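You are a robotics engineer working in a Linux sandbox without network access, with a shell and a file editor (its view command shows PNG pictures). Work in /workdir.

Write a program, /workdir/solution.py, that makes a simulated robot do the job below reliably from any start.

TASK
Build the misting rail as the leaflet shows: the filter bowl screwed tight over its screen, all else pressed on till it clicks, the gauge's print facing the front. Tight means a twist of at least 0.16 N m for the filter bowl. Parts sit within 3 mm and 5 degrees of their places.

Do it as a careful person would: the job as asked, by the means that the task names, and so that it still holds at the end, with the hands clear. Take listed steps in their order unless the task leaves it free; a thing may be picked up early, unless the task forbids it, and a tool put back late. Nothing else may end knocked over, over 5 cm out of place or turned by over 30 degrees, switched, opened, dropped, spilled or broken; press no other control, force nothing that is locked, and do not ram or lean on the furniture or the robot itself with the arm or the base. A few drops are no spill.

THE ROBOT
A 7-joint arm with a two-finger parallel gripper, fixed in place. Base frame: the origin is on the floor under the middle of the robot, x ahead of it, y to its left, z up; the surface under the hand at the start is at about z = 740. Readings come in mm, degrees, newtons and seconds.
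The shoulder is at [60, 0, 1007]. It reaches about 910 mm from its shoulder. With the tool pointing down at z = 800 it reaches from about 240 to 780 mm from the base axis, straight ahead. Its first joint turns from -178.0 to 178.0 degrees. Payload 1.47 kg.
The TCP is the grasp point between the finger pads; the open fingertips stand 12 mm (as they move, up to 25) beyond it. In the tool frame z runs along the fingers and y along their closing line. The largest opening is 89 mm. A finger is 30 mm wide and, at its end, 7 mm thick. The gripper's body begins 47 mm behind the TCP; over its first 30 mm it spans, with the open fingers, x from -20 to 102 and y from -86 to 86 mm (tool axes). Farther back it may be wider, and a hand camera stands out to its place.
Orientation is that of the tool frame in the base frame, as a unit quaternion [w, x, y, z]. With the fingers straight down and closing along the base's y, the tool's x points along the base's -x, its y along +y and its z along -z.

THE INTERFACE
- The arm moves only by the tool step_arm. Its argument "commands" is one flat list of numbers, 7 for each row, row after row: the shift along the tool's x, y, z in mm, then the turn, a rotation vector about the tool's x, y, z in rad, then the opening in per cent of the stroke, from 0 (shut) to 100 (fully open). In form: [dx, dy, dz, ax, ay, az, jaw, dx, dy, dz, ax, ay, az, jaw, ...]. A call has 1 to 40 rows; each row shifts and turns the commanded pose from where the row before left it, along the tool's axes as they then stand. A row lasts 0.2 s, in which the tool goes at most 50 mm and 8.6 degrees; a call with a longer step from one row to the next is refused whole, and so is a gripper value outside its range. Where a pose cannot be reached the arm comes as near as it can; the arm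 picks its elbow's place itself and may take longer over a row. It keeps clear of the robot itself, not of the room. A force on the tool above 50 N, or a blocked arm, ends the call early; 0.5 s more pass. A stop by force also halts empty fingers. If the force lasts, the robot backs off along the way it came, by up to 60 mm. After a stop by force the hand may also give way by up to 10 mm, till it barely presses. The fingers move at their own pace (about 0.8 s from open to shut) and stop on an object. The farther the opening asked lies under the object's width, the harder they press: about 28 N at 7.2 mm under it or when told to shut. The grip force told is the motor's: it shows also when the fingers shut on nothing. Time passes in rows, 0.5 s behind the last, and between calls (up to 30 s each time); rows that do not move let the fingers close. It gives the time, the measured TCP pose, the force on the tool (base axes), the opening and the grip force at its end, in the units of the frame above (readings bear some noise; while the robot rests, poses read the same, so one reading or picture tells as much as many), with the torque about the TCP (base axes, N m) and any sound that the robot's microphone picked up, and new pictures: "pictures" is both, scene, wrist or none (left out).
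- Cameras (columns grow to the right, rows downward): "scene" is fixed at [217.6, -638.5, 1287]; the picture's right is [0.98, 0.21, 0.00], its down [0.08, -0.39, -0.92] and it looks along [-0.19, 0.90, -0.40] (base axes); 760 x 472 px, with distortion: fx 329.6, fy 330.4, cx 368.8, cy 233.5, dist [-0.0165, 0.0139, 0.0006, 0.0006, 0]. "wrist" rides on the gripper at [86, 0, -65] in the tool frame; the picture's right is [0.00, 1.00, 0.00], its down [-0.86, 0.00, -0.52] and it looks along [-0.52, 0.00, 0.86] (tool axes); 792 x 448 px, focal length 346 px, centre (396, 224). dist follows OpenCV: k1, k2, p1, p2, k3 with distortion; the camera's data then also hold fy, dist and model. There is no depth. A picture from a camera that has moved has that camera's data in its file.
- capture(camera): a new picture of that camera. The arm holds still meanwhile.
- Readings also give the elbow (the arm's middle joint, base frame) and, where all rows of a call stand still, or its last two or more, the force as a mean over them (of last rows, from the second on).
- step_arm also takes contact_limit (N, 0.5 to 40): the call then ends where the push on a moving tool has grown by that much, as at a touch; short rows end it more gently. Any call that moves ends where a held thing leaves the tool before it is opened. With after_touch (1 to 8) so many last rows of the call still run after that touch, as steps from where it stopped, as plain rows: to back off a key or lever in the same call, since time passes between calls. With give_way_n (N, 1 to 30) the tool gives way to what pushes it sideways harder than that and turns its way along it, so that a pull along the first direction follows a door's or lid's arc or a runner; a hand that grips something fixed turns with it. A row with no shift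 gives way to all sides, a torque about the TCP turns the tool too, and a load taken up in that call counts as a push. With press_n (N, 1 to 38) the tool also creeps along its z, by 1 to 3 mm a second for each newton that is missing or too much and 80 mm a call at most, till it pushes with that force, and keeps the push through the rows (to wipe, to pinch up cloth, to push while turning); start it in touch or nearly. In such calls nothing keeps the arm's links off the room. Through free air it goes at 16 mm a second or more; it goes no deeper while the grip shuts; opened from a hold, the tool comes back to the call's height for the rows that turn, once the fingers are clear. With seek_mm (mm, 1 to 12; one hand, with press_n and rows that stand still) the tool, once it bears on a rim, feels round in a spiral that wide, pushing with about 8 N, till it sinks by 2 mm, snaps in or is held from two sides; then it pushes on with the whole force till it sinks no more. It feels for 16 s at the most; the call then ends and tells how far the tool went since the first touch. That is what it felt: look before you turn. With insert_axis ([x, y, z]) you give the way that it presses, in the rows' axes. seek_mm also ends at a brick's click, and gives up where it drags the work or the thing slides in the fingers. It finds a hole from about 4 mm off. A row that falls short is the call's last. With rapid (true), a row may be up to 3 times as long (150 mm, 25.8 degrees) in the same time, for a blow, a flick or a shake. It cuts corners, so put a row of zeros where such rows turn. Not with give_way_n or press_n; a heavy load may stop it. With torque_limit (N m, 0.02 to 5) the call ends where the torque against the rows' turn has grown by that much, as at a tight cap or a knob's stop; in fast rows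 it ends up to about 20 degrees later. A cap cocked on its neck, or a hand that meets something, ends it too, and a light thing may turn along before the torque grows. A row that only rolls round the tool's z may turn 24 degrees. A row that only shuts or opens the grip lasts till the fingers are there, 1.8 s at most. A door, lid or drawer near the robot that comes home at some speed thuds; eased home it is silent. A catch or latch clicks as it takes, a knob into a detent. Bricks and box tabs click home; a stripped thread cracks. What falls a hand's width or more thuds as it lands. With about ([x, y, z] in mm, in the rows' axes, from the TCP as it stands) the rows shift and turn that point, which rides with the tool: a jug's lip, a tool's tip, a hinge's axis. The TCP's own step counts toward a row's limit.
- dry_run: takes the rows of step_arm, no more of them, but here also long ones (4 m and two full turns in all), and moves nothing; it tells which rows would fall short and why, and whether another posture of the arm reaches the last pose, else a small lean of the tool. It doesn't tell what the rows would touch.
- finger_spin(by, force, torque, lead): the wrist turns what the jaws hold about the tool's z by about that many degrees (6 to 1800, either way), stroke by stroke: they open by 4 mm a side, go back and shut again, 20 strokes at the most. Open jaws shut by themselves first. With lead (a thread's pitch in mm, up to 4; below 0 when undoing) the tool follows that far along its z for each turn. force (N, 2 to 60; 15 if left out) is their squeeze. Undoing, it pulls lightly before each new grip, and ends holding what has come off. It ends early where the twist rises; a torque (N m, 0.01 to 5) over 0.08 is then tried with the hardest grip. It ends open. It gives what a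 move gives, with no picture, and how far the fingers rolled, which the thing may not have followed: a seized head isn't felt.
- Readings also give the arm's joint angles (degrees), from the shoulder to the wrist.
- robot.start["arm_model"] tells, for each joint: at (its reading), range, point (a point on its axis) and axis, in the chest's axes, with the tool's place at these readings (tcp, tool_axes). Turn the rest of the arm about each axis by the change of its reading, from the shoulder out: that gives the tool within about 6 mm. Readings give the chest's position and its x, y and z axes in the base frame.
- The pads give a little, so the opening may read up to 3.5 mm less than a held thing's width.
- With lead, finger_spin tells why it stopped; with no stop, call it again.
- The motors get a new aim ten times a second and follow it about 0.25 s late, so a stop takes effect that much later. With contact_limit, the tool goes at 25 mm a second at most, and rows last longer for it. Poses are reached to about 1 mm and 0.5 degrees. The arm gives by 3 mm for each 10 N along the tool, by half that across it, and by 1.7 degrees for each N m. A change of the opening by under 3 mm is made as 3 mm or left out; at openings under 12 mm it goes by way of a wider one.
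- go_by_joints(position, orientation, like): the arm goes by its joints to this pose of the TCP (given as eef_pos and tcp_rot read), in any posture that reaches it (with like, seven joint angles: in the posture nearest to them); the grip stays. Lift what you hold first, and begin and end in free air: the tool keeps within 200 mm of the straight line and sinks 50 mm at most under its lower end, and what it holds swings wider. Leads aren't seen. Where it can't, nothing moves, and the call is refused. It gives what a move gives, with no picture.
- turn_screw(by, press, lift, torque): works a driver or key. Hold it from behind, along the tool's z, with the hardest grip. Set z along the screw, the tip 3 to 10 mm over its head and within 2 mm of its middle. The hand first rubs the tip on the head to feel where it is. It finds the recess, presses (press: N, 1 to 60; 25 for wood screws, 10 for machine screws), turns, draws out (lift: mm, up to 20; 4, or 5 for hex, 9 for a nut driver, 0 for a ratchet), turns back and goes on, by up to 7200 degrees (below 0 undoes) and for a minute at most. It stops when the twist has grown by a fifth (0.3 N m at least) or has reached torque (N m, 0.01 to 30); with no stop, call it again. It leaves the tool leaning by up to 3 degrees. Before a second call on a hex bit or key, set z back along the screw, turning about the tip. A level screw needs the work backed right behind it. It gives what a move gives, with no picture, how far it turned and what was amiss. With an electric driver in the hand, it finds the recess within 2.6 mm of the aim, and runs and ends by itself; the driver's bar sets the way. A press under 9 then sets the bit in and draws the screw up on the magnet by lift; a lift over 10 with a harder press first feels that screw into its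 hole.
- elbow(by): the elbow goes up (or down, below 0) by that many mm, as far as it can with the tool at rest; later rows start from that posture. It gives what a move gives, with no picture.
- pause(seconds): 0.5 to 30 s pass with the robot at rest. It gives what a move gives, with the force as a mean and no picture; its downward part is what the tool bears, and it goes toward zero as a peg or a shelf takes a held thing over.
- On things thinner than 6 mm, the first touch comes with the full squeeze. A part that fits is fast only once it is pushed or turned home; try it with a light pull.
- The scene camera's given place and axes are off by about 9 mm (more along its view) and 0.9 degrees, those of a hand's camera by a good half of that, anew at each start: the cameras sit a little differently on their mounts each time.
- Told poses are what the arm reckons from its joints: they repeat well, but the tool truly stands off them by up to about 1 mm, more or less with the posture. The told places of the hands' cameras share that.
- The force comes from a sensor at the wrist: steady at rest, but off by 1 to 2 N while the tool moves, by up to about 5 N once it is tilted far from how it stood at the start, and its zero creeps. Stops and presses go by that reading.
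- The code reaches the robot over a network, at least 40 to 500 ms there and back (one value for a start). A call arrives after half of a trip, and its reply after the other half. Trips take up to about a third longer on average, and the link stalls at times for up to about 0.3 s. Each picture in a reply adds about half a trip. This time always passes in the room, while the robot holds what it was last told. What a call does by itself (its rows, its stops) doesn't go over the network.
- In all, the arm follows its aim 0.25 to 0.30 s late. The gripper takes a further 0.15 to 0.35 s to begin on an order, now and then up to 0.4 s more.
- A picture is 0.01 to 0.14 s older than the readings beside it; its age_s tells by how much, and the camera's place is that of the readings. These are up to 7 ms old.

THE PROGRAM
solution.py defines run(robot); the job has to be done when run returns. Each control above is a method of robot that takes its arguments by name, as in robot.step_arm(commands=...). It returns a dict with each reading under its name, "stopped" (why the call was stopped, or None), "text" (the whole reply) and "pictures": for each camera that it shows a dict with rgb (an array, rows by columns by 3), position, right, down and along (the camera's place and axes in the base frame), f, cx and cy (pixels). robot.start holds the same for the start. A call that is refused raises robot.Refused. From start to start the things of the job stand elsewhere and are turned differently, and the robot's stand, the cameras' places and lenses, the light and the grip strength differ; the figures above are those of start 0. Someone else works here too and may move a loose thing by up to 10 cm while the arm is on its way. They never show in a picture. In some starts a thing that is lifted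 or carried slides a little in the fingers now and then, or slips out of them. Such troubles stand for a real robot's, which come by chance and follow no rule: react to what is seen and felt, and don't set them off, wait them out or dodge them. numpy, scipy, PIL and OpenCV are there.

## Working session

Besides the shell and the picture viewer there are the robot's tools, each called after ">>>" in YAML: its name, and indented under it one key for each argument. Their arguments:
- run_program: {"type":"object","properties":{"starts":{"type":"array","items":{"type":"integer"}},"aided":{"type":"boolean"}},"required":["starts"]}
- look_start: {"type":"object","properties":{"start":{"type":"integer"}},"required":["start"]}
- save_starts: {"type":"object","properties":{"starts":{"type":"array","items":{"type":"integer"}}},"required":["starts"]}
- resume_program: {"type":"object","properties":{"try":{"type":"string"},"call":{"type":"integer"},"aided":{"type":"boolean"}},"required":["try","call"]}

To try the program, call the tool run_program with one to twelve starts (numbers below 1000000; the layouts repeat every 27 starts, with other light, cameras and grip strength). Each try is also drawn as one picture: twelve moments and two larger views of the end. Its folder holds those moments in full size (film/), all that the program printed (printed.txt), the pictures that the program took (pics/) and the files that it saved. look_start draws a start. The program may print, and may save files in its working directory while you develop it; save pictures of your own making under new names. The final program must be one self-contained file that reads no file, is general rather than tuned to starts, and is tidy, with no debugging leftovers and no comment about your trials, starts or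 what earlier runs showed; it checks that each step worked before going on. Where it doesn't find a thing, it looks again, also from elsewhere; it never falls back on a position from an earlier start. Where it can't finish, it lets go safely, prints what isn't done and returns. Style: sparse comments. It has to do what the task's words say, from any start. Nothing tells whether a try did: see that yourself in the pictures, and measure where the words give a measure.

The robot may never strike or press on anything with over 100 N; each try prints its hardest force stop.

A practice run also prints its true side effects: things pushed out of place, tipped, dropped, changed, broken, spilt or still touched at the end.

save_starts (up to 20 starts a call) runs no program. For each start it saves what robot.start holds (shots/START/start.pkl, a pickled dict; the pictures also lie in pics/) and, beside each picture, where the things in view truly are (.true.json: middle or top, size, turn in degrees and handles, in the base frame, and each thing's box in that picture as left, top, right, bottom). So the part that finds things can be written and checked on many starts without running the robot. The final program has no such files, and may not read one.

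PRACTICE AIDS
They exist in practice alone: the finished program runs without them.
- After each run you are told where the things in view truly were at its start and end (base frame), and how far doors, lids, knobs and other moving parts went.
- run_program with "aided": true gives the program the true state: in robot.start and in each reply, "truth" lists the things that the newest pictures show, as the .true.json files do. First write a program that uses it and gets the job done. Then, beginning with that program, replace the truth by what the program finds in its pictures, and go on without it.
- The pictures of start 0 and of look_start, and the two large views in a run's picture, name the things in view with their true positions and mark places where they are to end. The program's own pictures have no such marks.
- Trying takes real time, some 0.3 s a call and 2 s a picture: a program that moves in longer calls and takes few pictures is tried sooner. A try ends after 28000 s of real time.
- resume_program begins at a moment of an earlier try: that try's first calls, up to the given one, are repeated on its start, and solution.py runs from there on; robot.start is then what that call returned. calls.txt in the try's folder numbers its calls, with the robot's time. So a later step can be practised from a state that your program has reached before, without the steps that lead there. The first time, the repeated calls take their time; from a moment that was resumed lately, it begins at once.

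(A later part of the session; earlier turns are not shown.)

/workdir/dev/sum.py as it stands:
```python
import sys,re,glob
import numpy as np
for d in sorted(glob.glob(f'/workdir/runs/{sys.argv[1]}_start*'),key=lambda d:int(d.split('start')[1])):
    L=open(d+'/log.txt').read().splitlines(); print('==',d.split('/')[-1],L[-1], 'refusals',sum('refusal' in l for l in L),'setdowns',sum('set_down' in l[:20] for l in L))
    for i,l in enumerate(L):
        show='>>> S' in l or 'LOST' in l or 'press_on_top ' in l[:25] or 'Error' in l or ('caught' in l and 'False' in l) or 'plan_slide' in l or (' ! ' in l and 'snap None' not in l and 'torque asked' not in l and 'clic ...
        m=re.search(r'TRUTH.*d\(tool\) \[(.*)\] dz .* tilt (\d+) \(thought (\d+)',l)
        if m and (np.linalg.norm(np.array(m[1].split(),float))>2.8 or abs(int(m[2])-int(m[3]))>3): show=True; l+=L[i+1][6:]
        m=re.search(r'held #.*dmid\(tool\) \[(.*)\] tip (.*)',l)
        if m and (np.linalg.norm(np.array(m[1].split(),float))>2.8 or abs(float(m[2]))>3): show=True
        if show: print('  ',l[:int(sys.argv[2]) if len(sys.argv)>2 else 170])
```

>>> run_program:
  starts: [239,240,241,242,243,244,245]

```text
start 239: the program ran to its end; ended at 1162 s after 642 calls; force stops 0; side effects: none; picture: runs/053_start239/film.png
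truly, at the start (base frame, mm): mist manifold middle [672.0, 54.0, 768.0], turned -87.0 degrees; filter screen middle [622.0, 434.0, 757.0], turned -59.0 degrees; filter bowl middle [690.0, 573.0, 759.0], turned -72.0 degrees; valve wheel middle [679.0, 449.0, 753.0], turned 152.0 degrees; pressure gauge middle [429.0, 419.0, 755.0], turned -126.0 degrees; long riser middle [456.0, 169.0, 808.0], turned -75.0 degrees; blue nozzle middle [582.0, 235.0, 750.0], turned -155.0 degrees; short riser middle [491.0, 41.0, 788.0], turned -75.0 degrees; orange nozzle middle [585.0, 162.0, 750.0], turned -85.0 degrees; short riser middle [480.0, 84.0, 788.0], turned -75.0 degrees; orange nozzle middle [581.0, 356.0, 750.0], turned -123.0 degrees; long riser middle [468.0, 126.0, 808.0], turned -75.0 degrees; blue nozzle middle [527.0, 302.0, 750.0], turned -162.0 degrees; peg strip middle [474.0, 105.0, 753.0], turned -75.0 degrees
truly, at the end (base frame, mm): mist manifold middle [672.0, 54.0, 768.0], turned -87.0 degrees; filter screen middle [665.0, 186.0, 801.0], turned -70.0 degrees; filter bowl middle [666.0, 186.0, 804.0], turned 8.0 degrees; valve wheel middle [668.0, 131.0, 789.0], turned 174.0 degrees; pressure gauge middle [671.0, 76.0, 791.0], turned -88.0 degrees; long riser middle [673.0, 27.0, 830.0], turned -92.0 degrees; blue nozzle middle [673.0, 27.0, 885.0], turned 94.0 degrees; short riser middle [675.0, -15.0, 810.0], turned -90.0 degrees; orange nozzle middle [677.0, -57.0, 845.0], turned 162.0 degrees; short riser middle [677.0, -57.0, 810.0], turned -113.0 degrees; orange nozzle middle [675.0, -15.0, 845.0], turned -59.0 degrees; long riser middle [679.0, -99.0, 830.0], turned -103.0 degrees; blue nozzle middle [680.0, -98.0, 885.0], turned -110.0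 degrees
Setback: the short riser left the fingers.
Setback: the orange nozzle left the fingers.
The misting rail is built.

start 240: the program ran to its end; ended at 1044 s after 536 calls; force stops 0; side effects: none; picture: runs/053_start240/film.png
truly, at the start (base frame, mm): mist manifold middle [658.0, 203.0, 768.0], turned -82.0 degrees; filter screen middle [479.0, 519.0, 757.0], turned -118.0 degrees; filter bowl middle [637.0, 546.0, 767.0], turned -112.0 degrees; valve wheel middle [598.0, 458.0, 753.0], turned -121.0 degrees; pressure gauge middle [512.0, 355.0, 755.0], turned -60.0 degrees; long riser middle [500.0, 257.0, 808.0], turned -85.0 degrees; blue nozzle middle [442.0, 151.0, 750.0], turned 176.0 degrees; short riser middle [511.0, 125.0, 788.0], turned -85.0 degrees; orange nozzle middle [488.0, 12.0, 750.0], turned -42.0 degrees; short riser middle [507.0, 169.0, 788.0], turned -85.0 degrees; orange nozzle middle [545.0, 63.0, 750.0], turned -132.0 degrees; long riser middle [503.0, 213.0, 808.0], turned -85.0 degrees; blue nozzle middle [756.0, 210.0, 750.0], turned -136.0 degrees; peg strip middle [505.0, 191.0, 753.0], turned -85.0 degrees
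truly, at the end (base frame, mm): mist manifold middle [658.0, 203.0, 768.0], turned -82.0 degrees; filter screen middle [638.0, 333.0, 801.0], turned -133.0 degrees; filter bowl middle [638.0, 334.0, 804.0], turned -116.0 degrees; valve wheel middle [647.0, 279.0, 789.0], turned 176.0 degrees; pressure gauge middle [655.0, 225.0, 791.0], turned -82.0 degrees; long riser middle [681.0, 51.0, 830.0], turned -107.0 degrees; blue nozzle middle [662.0, 175.0, 885.0], turned 128.0 degrees; short riser middle [668.0, 134.0, 810.0], turned -88.0 degrees; orange nozzle middle [674.0, 92.0, 845.0], turned -81.0 degrees; short riser middle [674.0, 92.0, 810.0], turned -107.0 degrees; orange nozzle middle [668.0, 134.0, 845.0], turned 96.0 degrees; long riser middle [662.0, 175.0, 830.0], turned -97.0 degrees; blue nozzle middle [680.0, 51.0, 885.0], turned -114.0 degrees; peg strip middle [505.0, 191.0, 753.0], turned -85.0 degrees
The misting rail is built.

start 241: the program ran to its end; ended at 996 s after 566 calls; force stops 0; side effects: none; picture: runs/053_start241/film.png
truly, at the start (base frame, mm): mist manifold middle [709.0, 222.0, 768.0], turned -89.0 degrees; filter screen middle [513.0, 459.0, 757.0], turned -38.0 degrees; filter bowl middle [598.0, 408.0, 759.0], turned -129.0 degrees; valve wheel middle [456.0, 314.0, 753.0], turned 29.0 degrees; pressure gauge middle [515.0, 383.0, 755.0], turned -146.0 degrees; long riser middle [535.0, 148.0, 808.0], turned -91.0 degrees; blue nozzle middle [601.0, 228.0, 750.0], turned -98.0 degrees; short riser middle [531.0, 16.0, 788.0], turned -91.0 degrees; orange nozzle middle [458.0, 147.0, 750.0], turned 59.0 degrees; short riser middle [532.0, 60.0, 788.0], turned -91.0 degrees; orange nozzle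 middle [510.0, -94.0, 750.0], turned -32.0 degrees; long riser middle [534.0, 104.0, 808.0], turned -91.0 degrees; blue nozzle middle [457.0, -2.0, 750.0], turned -85.0 degrees; peg strip middle [533.0, 82.0, 753.0], turned -91.0 degrees
truly, at the end (base frame, mm): mist manifold middle [678.0, 196.0, 768.0], turned -88.0 degrees; filter screen middle [674.0, 328.0, 801.0], turned -56.0 degrees; filter bowl middle [675.0, 328.0, 804.0], turned -151.0 degrees; valve wheel middle [676.0, 273.0, 789.0], turned 31.0 degrees; pressure gauge middle [678.0, 218.0, 791.0], turned -89.0 degrees; long riser middle [683.0, 42.0, 830.0], turned -98.0 degrees; blue nozzle middle [683.0, 42.0, 885.0], turned 169.0 degrees; short riser middle [680.0, 126.0, 810.0], turned -78.0 degrees; orange nozzle middle [680.0, 126.0, 845.0], turned -168.0 degrees; short riser middle [682.0, 84.0, 810.0], turned -110.0 degrees; orange nozzle middle [682.0, 84.0, 845.0], turned -88.0 degrees; long riser middle [679.0, 168.0, 830.0], turned -88.0 degrees; blue nozzle middle [679.0, 168.0, 885.0], turned -168.0 degrees
The misting rail is built.

start 242: the program ran to its end; ended at 1063 s after 570 calls; force stops 0; side effects: none; picture: runs/053_start242/film.png
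truly, at the start (base frame, mm): mist manifold middle [702.0, 55.0, 768.0], turned 94.0 degrees; filter screen middle [573.0, 524.0, 757.0], turned -111.0 degrees; filter bowl middle [662.0, 483.0, 767.0], turned -79.0 degrees; valve wheel middle [560.0, 439.0, 753.0], turned 90.0 degrees; pressure gauge middle [589.0, 303.0, 755.0], turned 19.0 degrees; long riser middle [514.0, 264.0, 808.0], turned -92.0 degrees; blue nozzle middle [511.0, -99.0, 750.0], turned 55.0 degrees; short riser middle [509.0, 132.0, 788.0], turned -92.0 degrees; orange nozzle middle [579.0, -16.0, 750.0], turned -96.0 degrees; short riser middle [511.0, 176.0, 788.0], turned -92.0 degrees; orange nozzle middle [473.0, 73.0, 750.0], turned 9.0 degrees; long riser middle [512.0, 220.0, 808.0], turned -92.0 degrees; blue nozzle middle [606.0, 44.0, 750.0], turned 86.0 degrees; peg strip middle [512.0, 198.0, 753.0], turned -92.0 degrees
truly, at the end (base frame, mm): mist manifold middle [702.0, 55.0, 768.0], turned 94.0 degrees; filter screen middle [710.0, -76.0, 801.0], turned -176.0 degrees; filter bowl middle [711.0, -77.0, 804.0], turned 11.0 degrees; valve wheel middle [707.0, -22.0, 789.0], turned 24.0 degrees; pressure gauge middle [703.0, 33.0, 791.0], turned 94.0 degrees; long riser middle [700.0, 83.0, 830.0], turned -119.0 degrees; blue nozzle middle [691.0, 209.0, 885.0], turned -166.0 degrees; short riser middle [697.0, 125.0, 810.0], turned -98.0 degrees; orange nozzle middle [697.0, 125.0, 845.0], turned -175.0 degrees; short riser middle [694.0, 167.0, 810.0], turned -118.0 degrees; orange nozzle middle [694.0, 167.0, 845.0], turned -177.0 degrees; long riser middle [691.0, 209.0, 830.0], turned -97.0 degrees; blue nozzle middle [700.0, 83.0, 885.0], turned -85.0 degrees
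The misting rail is built.

start 243: the program ran to its end; ended at 953 s after 527 calls; force stops 0; side effects: none; picture: runs/053_start243/film.png
truly, at the start (base frame, mm): mist manifold middle [560.0, 332.0, 768.0], turned -37.0 degrees; filter screen middle [288.0, 344.0, 757.0], turned -18.0 degrees; filter bowl middle [469.0, 578.0, 759.0], turned 60.0 degrees; valve wheel middle [285.0, 566.0, 753.0], turned -153.0 degrees; pressure gauge middle [387.0, 263.0, 755.0], turned 53.0 degrees; long riser middle [489.0, 235.0, 808.0], turned -74.0 degrees; blue nozzle middle [619.0, 71.0, 750.0], turned 152.0 degrees; short riser middle [525.0, 108.0, 788.0], turned -74.0 degrees; orange nozzle middle [659.0, 23.0, 750.0], turned 17.0 degrees; short riser middle [513.0, 151.0, 788.0], turned -74.0 degrees; orange nozzle middle [837.0, 147.0, 750.0], turned 123.0 degrees; long riser middle [501.0, 193.0, 808.0], turned -74.0 degrees; blue nozzle middle [557.0, -14.0, 750.0], turned -85.0 degrees; peg strip middle [507.0, 172.0, 753.0], turned -74.0 degrees
truly, at the end (base frame, mm): mist manifold middle [560.0, 332.0, 768.0], turned -37.0 degrees; filter screen middle [453.0, 410.0, 801.0], turned -24.0 degrees; filter bowl middle [454.0, 410.0, 804.0], turned -124.0 degrees; valve wheel middle [498.0, 378.0, 789.0], turned -150.0 degrees; pressure gauge middle [542.0, 345.0, 791.0], turned -37.0 degrees; long riser middle [583.0, 315.0, 830.0], turned -71.0 degrees; blue nozzle middle [583.0, 315.0, 885.0], turned -146.0 degrees; short riser middle [616.0, 290.0, 810.0], turned -62.0 degrees; orange nozzle middle [616.0, 290.0, 845.0], turned -146.0 degrees; short riser middle [650.0, 265.0, 810.0], turned -81.0 degrees; orange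 nozzle middle [650.0, 265.0, 845.0], turned -85.0 degrees; long riser middle [684.0, 240.0, 830.0], turned -81.0 degrees; blue nozzle middle [684.0, 240.0, 885.0], turned -97.0 degrees
The misting rail is built.

start 244: the program ran to its end; ended at 929 s after 525 calls; force stops 0; side effects: none; picture: runs/053_start244/film.png
truly, at the start (base frame, mm): mist manifold middle [617.0, 322.0, 768.0], turned -109.0 degrees; filter screen middle [493.0, 547.0, 757.0], turned -119.0 degrees; filter bowl middle [689.0, 584.0, 767.0], turned -68.0 degrees; valve wheel middle [461.0, 608.0, 753.0], turned 117.0 degrees; pressure gauge middle [420.0, 382.0, 755.0], turned -50.0 degrees; long riser middle [478.0, 307.0, 808.0], turned -94.0 degrees; blue nozzle middle [409.0, -14.0, 750.0], turned -22.0 degrees; short riser middle [469.0, 175.0, 788.0], turned -94.0 degrees; orange nozzle middle [471.0, 67.0, 750.0], turned -71.0 degrees; short riser middle [472.0, 219.0, 788.0], turned -94.0 degrees; orange nozzle middle [632.0, 102.0, 750.0], turned 35.0 degrees; long riser middle [475.0, 263.0, 808.0], turned -94.0 degrees; blue nozzle middle [394.0, 210.0, 750.0], turned 177.0 degrees; peg strip middle [473.0, 241.0, 753.0], turned -94.0 degrees
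truly, at the end (base frame, mm): mist manifold middle [593.0, 278.0, 768.0], turned -108.0 degrees; filter screen middle [634.0, 402.0, 801.0], turned -138.0 degrees; filter bowl middle [634.0, 403.0, 804.0], turned -175.0 degrees; valve wheel middle [617.0, 351.0, 789.0], turned 98.0 degrees; pressure gauge middle [600.0, 298.0, 791.0], turned -109.0 degrees; long riser middle [544.0, 131.0, 830.0], turned -111.0 degrees; blue nozzle middle [544.0, 131.0, 885.0], turned -58.0 degrees; short riser middle [570.0, 211.0, 810.0], turned -91.0 degrees; orange nozzle middle [557.0, 171.0, 845.0], turned -108.0 degrees; short riser middle [557.0, 171.0, 810.0], turned -101.0 degrees; orange nozzle middle [570.0, 211.0, 845.0], turned 150.0 degrees; long riser middle [584.0, 251.0, 830.0], turned -102.0 degrees; blue nozzle middle [584.0, 251.0, 885.0], turned 118.0 degrees; peg strip middle [474.0, 241.0, 753.0], turned -94.0 degrees
The misting rail is built.

start 245: the program ran to its end; ended at 948 s after 509 calls; force stops 0; side effects: none; picture: runs/053_start245/film.png
truly, at the start (base frame, mm): mist manifold middle [301.0, 501.0, 768.0], turned -171.0 degrees; filter screen middle [-11.0, 559.0, 757.0], turned -84.0 degrees; filter bowl middle [68.0, 569.0, 759.0], turned 10.0 degrees; valve wheel middle [-10.0, 621.0, 753.0], turned -34.0 degrees; pressure gauge middle [132.0, 314.0, 755.0], turned 46.0 degrees; long riser middle [321.0, 385.0, 808.0], turned -25.0 degrees; blue nozzle middle [525.0, 478.0, 750.0], turned -87.0 degrees; short riser middle [441.0, 329.0, 788.0], turned -25.0 degrees; orange nozzle middle [580.0, 399.0, 750.0], turned -64.0 degrees; short riser middle [401.0, 347.0, 788.0], turned -25.0 degrees; orange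 nozzle middle [587.0, 343.0, 750.0], turned -2.0 degrees; long riser middle [361.0, 366.0, 808.0], turned -25.0 degrees; blue nozzle middle [521.0, 295.0, 750.0], turned -18.0 degrees; peg strip middle [381.0, 357.0, 753.0], turned -25.0 degrees
truly, at the end (base frame, mm): mist manifold middle [301.0, 501.0, 768.0], turned -171.0 degrees; filter screen middle [431.0, 521.0, 801.0], turned -124.0 degrees; filter bowl middle [432.0, 522.0, 804.0], turned -23.0 degrees; valve wheel middle [377.0, 513.0, 789.0], turned -66.0 degrees; pressure gauge middle [323.0, 505.0, 791.0], turned -171.0 degrees; long riser middle [149.0, 477.0, 830.0], turned -7.0 degrees; blue nozzle middle [274.0, 497.0, 885.0], turned -20.0 degrees; short riser middle [232.0, 490.0, 810.0], turned 3.0 degrees; orange nozzle middle [232.0, 490.0, 845.0], turned -83.0 degrees; short riser middle [191.0, 484.0, 810.0], turned -6.0 degrees; orange nozzle middle [191.0, 484.0, 845.0], turned -171.0 degrees; long riser middle [274.0, 497.0, 830.0], turned -5.0 degrees; blue nozzle middle [149.0, 477.0, 885.0], turned -161.0 degrees
The misting rail is built.
```

>>> run_program:
  starts: [246,247,248,249,250,251,252]

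```text
start 246: the program ran to its end; ended at 1019 s after 526 calls; force stops 0; side effects: none; picture: runs/054_start246/film.png
truly, at the start (base frame, mm): mist manifold middle [195.0, 619.0, 768.0], turned -179.0 degrees; filter screen middle [-83.0, 602.0, 757.0], turned -46.0 degrees; filter bowl middle [28.0, 459.0, 767.0], turned 33.0 degrees; valve wheel middle [85.0, 534.0, 753.0], turned -83.0 degrees; pressure gauge middle [-1.0, 526.0, 755.0], turned 97.0 degrees; long riser middle [136.0, 453.0, 808.0], turned -10.0 degrees; blue nozzle middle [429.0, 493.0, 750.0], turned 97.0 degrees; short riser middle [266.0, 431.0, 788.0], turned -10.0 degrees; orange nozzle middle [349.0, 480.0, 750.0], turned 90.0 degrees; short riser middle [223.0, 439.0, 788.0], turned -10.0 degrees; orange nozzle middle [371.0, 407.0, 750.0], turned -78.0 degrees; long riser middle [179.0, 446.0, 808.0], turned -10.0 degrees; blue nozzle middle [272.0, 532.0, 750.0], turned 64.0 degrees; peg strip middle [201.0, 442.0, 753.0], turned -10.0 degrees
truly, at the end (base frame, mm): mist manifold middle [195.0, 619.0, 768.0], turned -179.0 degrees; filter screen middle [327.0, 619.0, 801.0], turned -86.0 degrees; filter bowl middle [327.0, 620.0, 804.0], turned 14.0 degrees; valve wheel middle [272.0, 619.0, 789.0], turned -43.0 degrees; pressure gauge middle [217.0, 619.0, 791.0], turned -179.0 degrees; long riser middle [167.0, 618.0, 830.0], turned -8.0 degrees; blue nozzle middle [167.0, 618.0, 885.0], turned -91.0 degrees; short riser middle [125.0, 618.0, 810.0], turned 10.0 degrees; orange nozzle middle [125.0, 618.0, 845.0], turned -102.0 degrees; short riser middle [83.0, 617.0, 810.0], turned -9.0 degrees; orange nozzle middle [83.0, 617.0,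 845.0], turned -107.0 degrees; long riser middle [41.0, 617.0, 830.0], turned 11.0 degrees; blue nozzle middle [41.0, 617.0, 885.0], turned -120.0 degrees
Setback: the pressure gauge is not where it was seen.
The misting rail is built.

start 247: the program ran to its end; ended at 998 s after 452 calls; force stops 0; side effects: none; picture: runs/054_start247/film.png
truly, at the start (base frame, mm): mist manifold middle [469.0, 287.0, 768.0], turned 134.0 degrees; filter screen middle [227.0, 351.0, 757.0], turned -110.0 degrees; filter bowl middle [433.0, 543.0, 767.0], turned -83.0 degrees; valve wheel middle [250.0, 547.0, 753.0], turned 166.0 degrees; pressure gauge middle [223.0, 271.0, 755.0], turned -104.0 degrees; long riser middle [362.0, 196.0, 808.0], turned -29.0 degrees; blue nozzle middle [617.0, 276.0, 750.0], turned -27.0 degrees; short riser middle [477.0, 131.0, 788.0], turned -29.0 degrees; orange nozzle middle [594.0, 52.0, 750.0], turned -14.0 degrees; short riser middle [438.0, 153.0, 788.0], turned -29.0 degrees; orange nozzle middle [332.0, 139.0, 750.0], turned -16.0 degrees; long riser middle [400.0, 174.0, 808.0], turned -29.0 degrees; blue nozzle middle [539.0, 85.0, 750.0], turned -153.0 degrees; peg strip middle [419.0, 164.0, 753.0], turned -29.0 degrees
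truly, at the end (base frame, mm): mist manifold middle [469.0, 287.0, 768.0], turned 134.0 degrees; filter screen middle [560.0, 192.0, 801.0], turned -155.0 degrees; filter bowl middle [561.0, 192.0, 804.0], turned -114.0 degrees; valve wheel middle [523.0, 232.0, 789.0], turned 101.0 degrees; pressure gauge middle [484.0, 271.0, 791.0], turned 135.0 degrees; long riser middle [361.0, 397.0, 830.0], turned -6.0 degrees; blue nozzle middle [361.0, 397.0, 885.0], turned 143.0 degrees; short riser middle [420.0, 337.0, 810.0], turned -6.0 degrees; orange nozzle middle [420.0, 337.0, 845.0], turned -136.0 degrees; short riser middle [391.0, 367.0, 810.0], turned -45.0 degrees; orange nozzle middle [391.0, 367.0, 845.0], turned 134.0 degrees; long riser middle [449.0, 307.0, 830.0], turned -16.0 degrees; blue nozzle middle [449.0, 307.0, 885.0], turned -46.0 degrees
The misting rail is built.

start 248: the program ran to its end; ended at 1186 s after 555 calls; force stops 0; side effects: none; picture: runs/054_start248/film.png
truly, at the start (base frame, mm): mist manifold middle [724.0, 224.0, 768.0], turned 90.0 degrees; filter screen middle [688.0, 568.0, 757.0], turned -126.0 degrees; filter bowl middle [662.0, 472.0, 759.0], turned 44.0 degrees; valve wheel middle [519.0, 428.0, 753.0], turned -18.0 degrees; pressure gauge middle [586.0, 357.0, 755.0], turned 36.0 degrees; long riser middle [525.0, 269.0, 808.0], turned -104.0 degrees; blue nozzle middle [616.0, 264.0, 750.0], turned -83.0 degrees; short riser middle [492.0, 141.0, 788.0], turned -104.0 degrees; orange nozzle middle [553.0, 19.0, 750.0], turned 113.0 degrees; short riser middle [503.0, 183.0, 788.0], turned -104.0 degrees; orange nozzle middle [620.0, 195.0, 750.0], turned 22.0 degrees; long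 riser middle [514.0, 226.0, 808.0], turned -104.0 degrees; blue nozzle middle [438.0, 12.0, 750.0], turned -14.0 degrees; peg strip middle [509.0, 205.0, 753.0], turned -104.0 degrees
truly, at the end (base frame, mm): mist manifold middle [723.0, 224.0, 768.0], turned 90.0 degrees; filter screen middle [722.0, 91.0, 801.0], turned -147.0 degrees; filter bowl middle [723.0, 92.0, 804.0], turned -59.0 degrees; valve wheel middle [723.0, 147.0, 789.0], turned -105.0 degrees; pressure gauge middle [723.0, 202.0, 791.0], turned 90.0 degrees; long riser middle [724.0, 252.0, 830.0], turned 1.0 degrees; blue nozzle middle [724.0, 252.0, 885.0], turned -162.0 degrees; short riser middle [724.0, 294.0, 810.0], turned -14.0 degrees; orange nozzle middle [724.0, 336.0, 845.0], turned 170.0 degrees; short riser middle [724.0, 336.0, 810.0], turned -82.0 degrees; orange nozzle middle [724.0, 294.0, 845.0], turned 157.0 degrees; long riser middle [724.0, 378.0, 830.0], turned -17.0 degrees; blue nozzle middle [724.0, 378.0, 885.0], turned -150.0 degrees
The misting rail is built.

start 249: the program ran to its end; ended at 2436 s after 1231 calls; force stops 0; side effects: none; picture: runs/054_start249/film.png
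truly, at the start (base frame, mm): mist manifold middle [659.0, 234.0, 768.0], turned -93.0 degrees; filter screen middle [568.0, 485.0, 757.0], turned -139.0 degrees; filter bowl middle [658.0, 497.0, 759.0], turned 10.0 degrees; valve wheel middle [550.0, 160.0, 753.0], turned -105.0 degrees; pressure gauge middle [492.0, 424.0, 755.0], turned -136.0 degrees; long riser middle [458.0, 281.0, 808.0], turned -90.0 degrees; blue nozzle middle [573.0, -16.0, 750.0], turned 76.0 degrees; short riser middle [458.0, 149.0, 788.0], turned -90.0 degrees; orange nozzle middle [525.0, 73.0, 750.0], turned 60.0 degrees; short riser middle [458.0, 193.0, 788.0], turned -90.0 degrees; orange nozzle middle [437.0, -43.0, 750.0], turned -174.0 degrees; long riser middle [458.0, 237.0, 808.0], turned -90.0 degrees; blue nozzle middle [478.0, 58.0, 750.0], turned 155.0 degrees; peg strip middle [458.0, 215.0, 753.0], turned -90.0 degrees
truly, at the end (base frame, mm): mist manifold middle [651.0, 228.0, 768.0], turned -93.0 degrees; filter screen middle [658.0, 360.0, 801.0], turned -144.0 degrees; filter bowl middle [658.0, 360.0, 804.0], turned -29.0 degrees; valve wheel middle [656.0, 305.0, 789.0], turned -68.0 degrees; pressure gauge middle [653.0, 250.0, 791.0], turned -94.0 degrees; long riser middle [650.0, 200.0, 830.0], turned -103.0 degrees; blue nozzle middle [650.0, 200.0, 885.0], turned 127.0 degrees; short riser middle [648.0, 158.0, 810.0], turned -94.0 degrees; orange nozzle middle [648.0, 158.0, 845.0], turned -161.0 degrees; short riser middle [645.0, 116.0, 810.0], turned -113.0 degrees; orange nozzle middle [645.0, 116.0, 845.0], turned -94.0 degrees; long riser middle [643.0, 74.0, 830.0], turned -113.0 degrees; blue nozzle middle [643.0, 74.0, 885.0], turned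 -83.0 degrees
Setback: the filter bowl does not go onto its place.
Setback: the filter bowl does not go onto its place.
Setback: the filter bowl does not go onto its place.
Setback: the filter bowl is not where it was seen.
The misting rail is built.

start 250: the program ran to its end; ended at 1356 s after 603 calls; force stops 0; side effects: none; picture: runs/054_start250/film.png
truly, at the start (base frame, mm): mist manifold middle [707.0, 145.0, 768.0], turned 87.0 degrees; filter screen middle [539.0, 467.0, 757.0], turned 24.0 degrees; filter bowl middle [724.0, 391.0, 759.0], turned 137.0 degrees; valve wheel middle [607.0, 248.0, 753.0], turned -103.0 degrees; pressure gauge middle [482.0, 376.0, 755.0], turned 90.0 degrees; long riser middle [478.0, 286.0, 808.0], turned -97.0 degrees; blue nozzle middle [566.0, 151.0, 750.0], turned 101.0 degrees; short riser middle [463.0, 155.0, 788.0], turned -97.0 degrees; orange nozzle middle [492.0, -22.0, 750.0], turned -45.0 degrees; short riser middle [468.0, 199.0, 788.0], turned -97.0 degrees; orange nozzle middle [535.0, 91.0, 750.0], turned 24.0 degrees; long riser middle [473.0, 242.0, 808.0], turned -97.0 degrees; blue nozzle middle [549.0, -68.0, 750.0], turned -137.0 degrees; peg strip middle [471.0, 220.0, 753.0], turned -97.0 degrees
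truly, at the end (base frame, mm): mist manifold middle [707.0, 145.0, 768.0], turned 87.0 degrees; filter screen middle [700.0, 13.0, 801.0], turned -20.0 degrees; filter bowl middle [700.0, 13.0, 804.0], turned 152.0 degrees; valve wheel middle [703.0, 68.0, 789.0], turned -135.0 degrees; pressure gauge middle [706.0, 123.0, 791.0], turned 87.0 degrees; long riser middle [714.0, 299.0, 830.0], turned -158.0 degrees; blue nozzle middle [714.0, 299.0, 885.0], turned -142.0 degrees; short riser middle [710.0, 215.0, 810.0], turned -100.0 degrees; orange nozzle middle [710.0, 215.0, 845.0], turned 170.0 degrees; short riser middle [712.0, 257.0, 810.0], turned -79.0 degrees; orange nozzle middle [712.0, 257.0, 845.0], turned -175.0 degrees; long riser middle [708.0, 173.0, 830.0], turned -111.0 degrees; blue nozzle middle [708.0, 173.0, 885.0], turned 169.0 degrees
Setback: the filter bowl is not where it was seen.
Setback: the long riser left the fingers.
The misting rail is built.

start 251: the program ran to its end; ended at 983 s after 551 calls; force stops 0; side effects: none; picture: runs/054_start251/film.png
truly, at the start (base frame, mm): mist manifold middle [271.0, 536.0, 768.0], turned 177.0 degrees; filter screen middle [-46.0, 526.0, 757.0], turned -94.0 degrees; filter bowl middle [-9.0, 656.0, 759.0], turned 101.0 degrees; valve wheel middle [87.0, 637.0, 753.0], turned 78.0 degrees; pressure gauge middle [-12.0, 388.0, 755.0], turned 14.0 degrees; long riser middle [179.0, 371.0, 808.0], turned -4.0 degrees; blue nozzle middle [482.0, 433.0, 750.0], turned -97.0 degrees; short riser middle [311.0, 362.0, 788.0], turned -4.0 degrees; orange nozzle middle [524.0, 617.0, 750.0], turned -156.0 degrees; short riser middle [267.0, 365.0, 788.0], turned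 -4.0 degrees; orange nozzle middle [469.0, 374.0, 750.0], turned 78.0 degrees; long riser middle [223.0, 368.0, 808.0], turned -4.0 degrees; blue nozzle middle [544.0, 478.0, 750.0], turned -108.0 degrees; pink seedling pot middle [-225.0, 528.0, 787.0], turned 81.0 degrees; yellow seedling pot middle [-225.0, 628.0, 787.0], turned 90.0 degrees; peg strip middle [245.0, 366.0, 753.0], turned -4.0 degrees
truly, at the end (base frame, mm): mist manifold middle [271.0, 536.0, 768.0], turned 176.0 degrees; filter screen middle [403.0, 528.0, 801.0], turned -146.0 degrees; filter bowl middle [403.0, 528.0, 804.0], turned -97.0 degrees; valve wheel middle [348.0, 531.0, 789.0], turned 65.0 degrees; pressure gauge middle [293.0, 535.0, 791.0], turned 176.0 degrees; long riser middle [243.0, 538.0, 830.0], turned -8.0 degrees; blue nozzle middle [244.0, 538.0, 885.0], turned -34.0 degrees; short riser middle [202.0, 540.0, 810.0], turned 14.0 degrees; orange nozzle middle [160.0, 543.0, 845.0], turned 142.0 degrees; short riser middle [160.0, 543.0, 810.0], turned -18.0 degrees; orange nozzle middle [202.0, 540.0, 845.0], turned -89.0 degrees; long riser middle [118.0, 546.0, 830.0], turned 11.0 degrees; blue nozzle middle [118.0, 546.0, 885.0], turned 167.0 degrees; peg strip middle [245.0, 366.0, 753.0], turned -4.0 degrees
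The misting rail is built.

start 252: the program ran to its end; ended at 1042 s after 579 calls; force stops 0; side effects: none; picture: runs/054_start252/film.png
truly, at the start (base frame, mm): mist manifold middle [719.0, 123.0, 768.0], turned 116.0 degrees; filter screen middle [559.0, 482.0, 757.0], turned -60.0 degrees; filter bowl middle [775.0, 439.0, 759.0], turned -172.0 degrees; valve wheel middle [700.0, 507.0, 753.0], turned -13.0 degrees; pressure gauge middle [645.0, 378.0, 755.0], turned 58.0 degrees; long riser middle [530.0, 282.0, 808.0], turned -84.0 degrees; blue nozzle middle [495.0, -42.0, 750.0], turned -141.0 degrees; short riser middle [544.0, 151.0, 788.0], turned -84.0 degrees; orange nozzle middle [571.0, -48.0, 750.0], turned -15.0 degrees; short riser middle [540.0, 195.0, 788.0], turned -84.0 degrees; orange nozzle middle [629.0, -132.0, 750.0], turned -161.0 degrees; long riser middle [535.0, 238.0, 808.0], turned -84.0 degrees; blue nozzle middle [509.0, -96.0, 750.0], turned -120.0 degrees; peg strip middle [537.0, 217.0, 753.0], turned -84.0 degrees
truly, at the end (base frame, mm): mist manifold middle [698.0, 123.0, 768.0], turned 115.0 degrees; filter screen middle [754.0, 4.0, 801.0], turned -105.0 degrees; filter bowl middle [754.0, 3.0, 804.0], turned -90.0 degrees; valve wheel middle [731.0, 53.0, 789.0], turned -117.0 degrees; pressure gauge middle [707.0, 103.0, 791.0], turned 115.0 degrees; long riser middle [632.0, 262.0, 830.0], turned -88.0 degrees; blue nozzle middle [686.0, 148.0, 885.0], turned -165.0 degrees; short riser middle [668.0, 186.0, 810.0], turned -87.0 degrees; orange nozzle middle [668.0, 186.0, 845.0], turned -164.0 degrees; short riser middle [650.0, 224.0, 810.0], turned -87.0 degrees; orange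 nozzle middle [650.0, 224.0, 845.0], turned 126.0 degrees; long riser middle [686.0, 148.0, 830.0], turned -94.0 degrees; blue nozzle middle [632.0, 262.0, 885.0], turned 173.0 degrees
The misting rail is built.
```

```bash
cd /workdir && python3 dev/sum.py 053 200 | tail -60; python3 dev/sum.py 054 200 | tail -80
```

```text
== 053_start239 [1162] END done 12 cpu 90 refusals 1 setdowns 2
   [125]   held #22 n1 m0.47 dmid(tool) [-0.9  0.3  4.6] tip -0.0
   [129]   held #23 n2 m0.48 dmid(tool) [-0.7  0.5  4.4] tip 0.1
   [488]    ! None stopped in row 8: the held thing left the tool; the commanded pose is now the measured one
   [488]   LOST short riser from [490.1  40.7 821.8] at [490.1  40.8 867. ] ['take', 'rise', '_g', 'glide', 'send', '_c', 'call'] 133.5, 0.0, 45.4, 55.9] | elbow: [117.0, 5.9, 1298.9] | joints allow a tu
   >>> Setback: the short riser left the fingers.
   [749]    ! None stopped in row 8: the held thing left the tool; the commanded pose is now the measured one
   [749]   LOST orange nozzle from [579.8 353.5 772.4] at [579.4 353.3 817.7] ['take', 'rise', '_g', 'glide', 'send', '_c', 'call'] 4.5, 29.4, 10.0, 125.7] | elbow: [235.0, 76.1, 1235.0] | joints allow a
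   >>> Setback: the orange nozzle left the fingers.
   [1020]   held #66 n1 m0.78 dmid(tool) [-4.   0.   2.1] tip -12.1
   [1024]   held #67 n2 m0.78 dmid(tool) [-5.9 -0.1  4. ] tip -11.3
   [1045] caught  -> False z 879.3 
   [1063] caught  -> False z 880.5 
   [1080] caught  -> False z 879.1 
   [1094] caught  -> False z 879.5 
   [1112] caught  -> False z 879.7 
   [1129] caught  -> False z 879.4 
== 053_start240 [1044] END done 12 cpu 65 refusals 2 setdowns 2
   [996]   held #53 n1 m0.71 dmid(tool) [-4.9 -0.3  6. ] tip -12.1
== 053_start241 [996] END done 12 cpu 56 refusals 4 setdowns 2
   [101] plan_slide (696.00) -> ([-30. -35.   0.] () .)  
== 053_start242 [1063] END done 12 cpu 54 refusals 1 setdowns 1
   [830]   held #48 n1 m0.78 dmid(tool) [-2.6 -0.3  3.6] tip -12.9
   [834]   held #49 n2 m0.77 dmid(tool) [-2.9 -0.4  3.8] tip -13.1
   [856] caught  -> False z 881.0 
   [875] caught  -> False z 881.2 
   [893] caught  -> False z 880.0 
   [911] caught  -> False z 881.0 
   [929] caught  -> False z 881.1 
   [948] caught  -> False z 881.1 
== 053_start243 [953] END done 12 cpu 76 refusals 2 setdowns 3
== 053_start244 [929] END done 12 cpu 61 refusals 2 setdowns 1
   [99] plan_slide (696.00) -> ([-25. -55.   0.] () .)  
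== 053_start245 [948] END done 12 cpu 62 refusals 4 setdowns 1
== 054_start246 [1019] END done 12 cpu 79 refusals 1 setdowns 1
   >>> Setback: the pressure gauge is not where it was seen.
== 054_start247 [998] END done 12 cpu 62 refusals 1 setdowns 0
== 054_start248 [1186] END done 12 cpu 68 refusals 2 setdowns 3
== 054_start249 [2436] END done 12 cpu 98 refusals 3 setdowns 7
   [116] plan_slide (696.00) -> ([-10. -10.   0.] () .)  
   [397] caught  -> False z 818.3 
   [420] caught  -> False z 818.3 
   [443] caught  -> False z 818.2 
   [466] caught  -> False z 818.2 
   [488] caught  -> False z 818.4 
   [509] caught  -> False z 818.2 
   [530] caught  -> False z 818.1 
   [552] caught  -> False z 818.1 
   [574] caught  -> False z 818.2 
   [591] caught  -> False z 818.2 
   [613] caught  -> False z 818.4 
   [635] caught  -> False z 818.3 
   [656] caught  -> False z 818.2 
   >>> Setback: the filter bowl does not go onto its place.
   [749] caught  -> False z 818.3 
   [772] caught  -> False z 818.0 
   [794] caught  -> False z 817.7 
   [816] caught  -> False z 817.7 
   [838] caught  -> False z 817.9 
   [859] caught  -> False z 817.8 
   [884] caught  -> False z 818.8 
   [907] caught  -> False z 817.7 
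   [931] caught  -> False z 817.8 
   [950] caught  -> False z 817.7 
   [971] caught  -> False z 817.8 
   [993] caught  -> False z 817.9 
   [1014] caught  -> False z 817.6 
   >>> Setback: the filter bowl does not go onto its place.
   [1102] caught  -> False z 818.1 
   [1124] caught  -> False z 817.9 
   [1144] caught  -> False z 818.1 
   [1165] caught  -> False z 817.8 
   [1187] caught  -> False z 818.0 
   [1208] caught  -> False z 818.1 
   [1226] caught  -> False z 818.0 
   [1247] caught  -> False z 818.0 
   [1266] caught  -> False z 818.1 
   [1285] caught  -> False z 818.1 
   [1307] caught  -> False z 818.1 
   [1332] caught  -> False z 818.7 
   [1353] caught  -> False z 817.9 
   >>> Setback: the filter bowl does not go onto its place.
   >>> Setback: the filter bowl is not where it was seen.
== 054_start250 [1356] END done 12 cpu 151 refusals 1 setdowns 2
   >>> Setback: the filter bowl is not where it was seen.
   [805]    ! None stopped in row 9: the held thing left the tool; the commanded pose is now the measured one
   [805]   LOST long riser from [475.5 283.9 861. ] at [476.1 284.4 905.9] ['take', 'rise', '_g', 'glide', 'send', '_c', 'call'] 30.7, -2.6, 32.5, 6.3] | elbow: [111.1, 34.2, 1298.1] | joints allow a tur
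   >>> Setback: the long riser left the fingers.
== 054_start251 [983] END done 12 cpu 60 refusals 2 setdowns 3
== 054_start252 [1042] END done 12 cpu 66 refusals 1 setdowns 3
   [96] plan_slide (696.00) -> ([-25.   5.   0.] () .)  
   [222]   held #26 n1 m0.64 dmid(tool) [-2.9  0.4  2. ] tip -0.9
   [226]   held #27 n2 m0.65 dmid(tool) [-3.   0.2  2.3] tip -0.9
   [270]   held #30 n1 m0.59 dmid(tool) [-2.   0.2  2.2] tip 0.2
```

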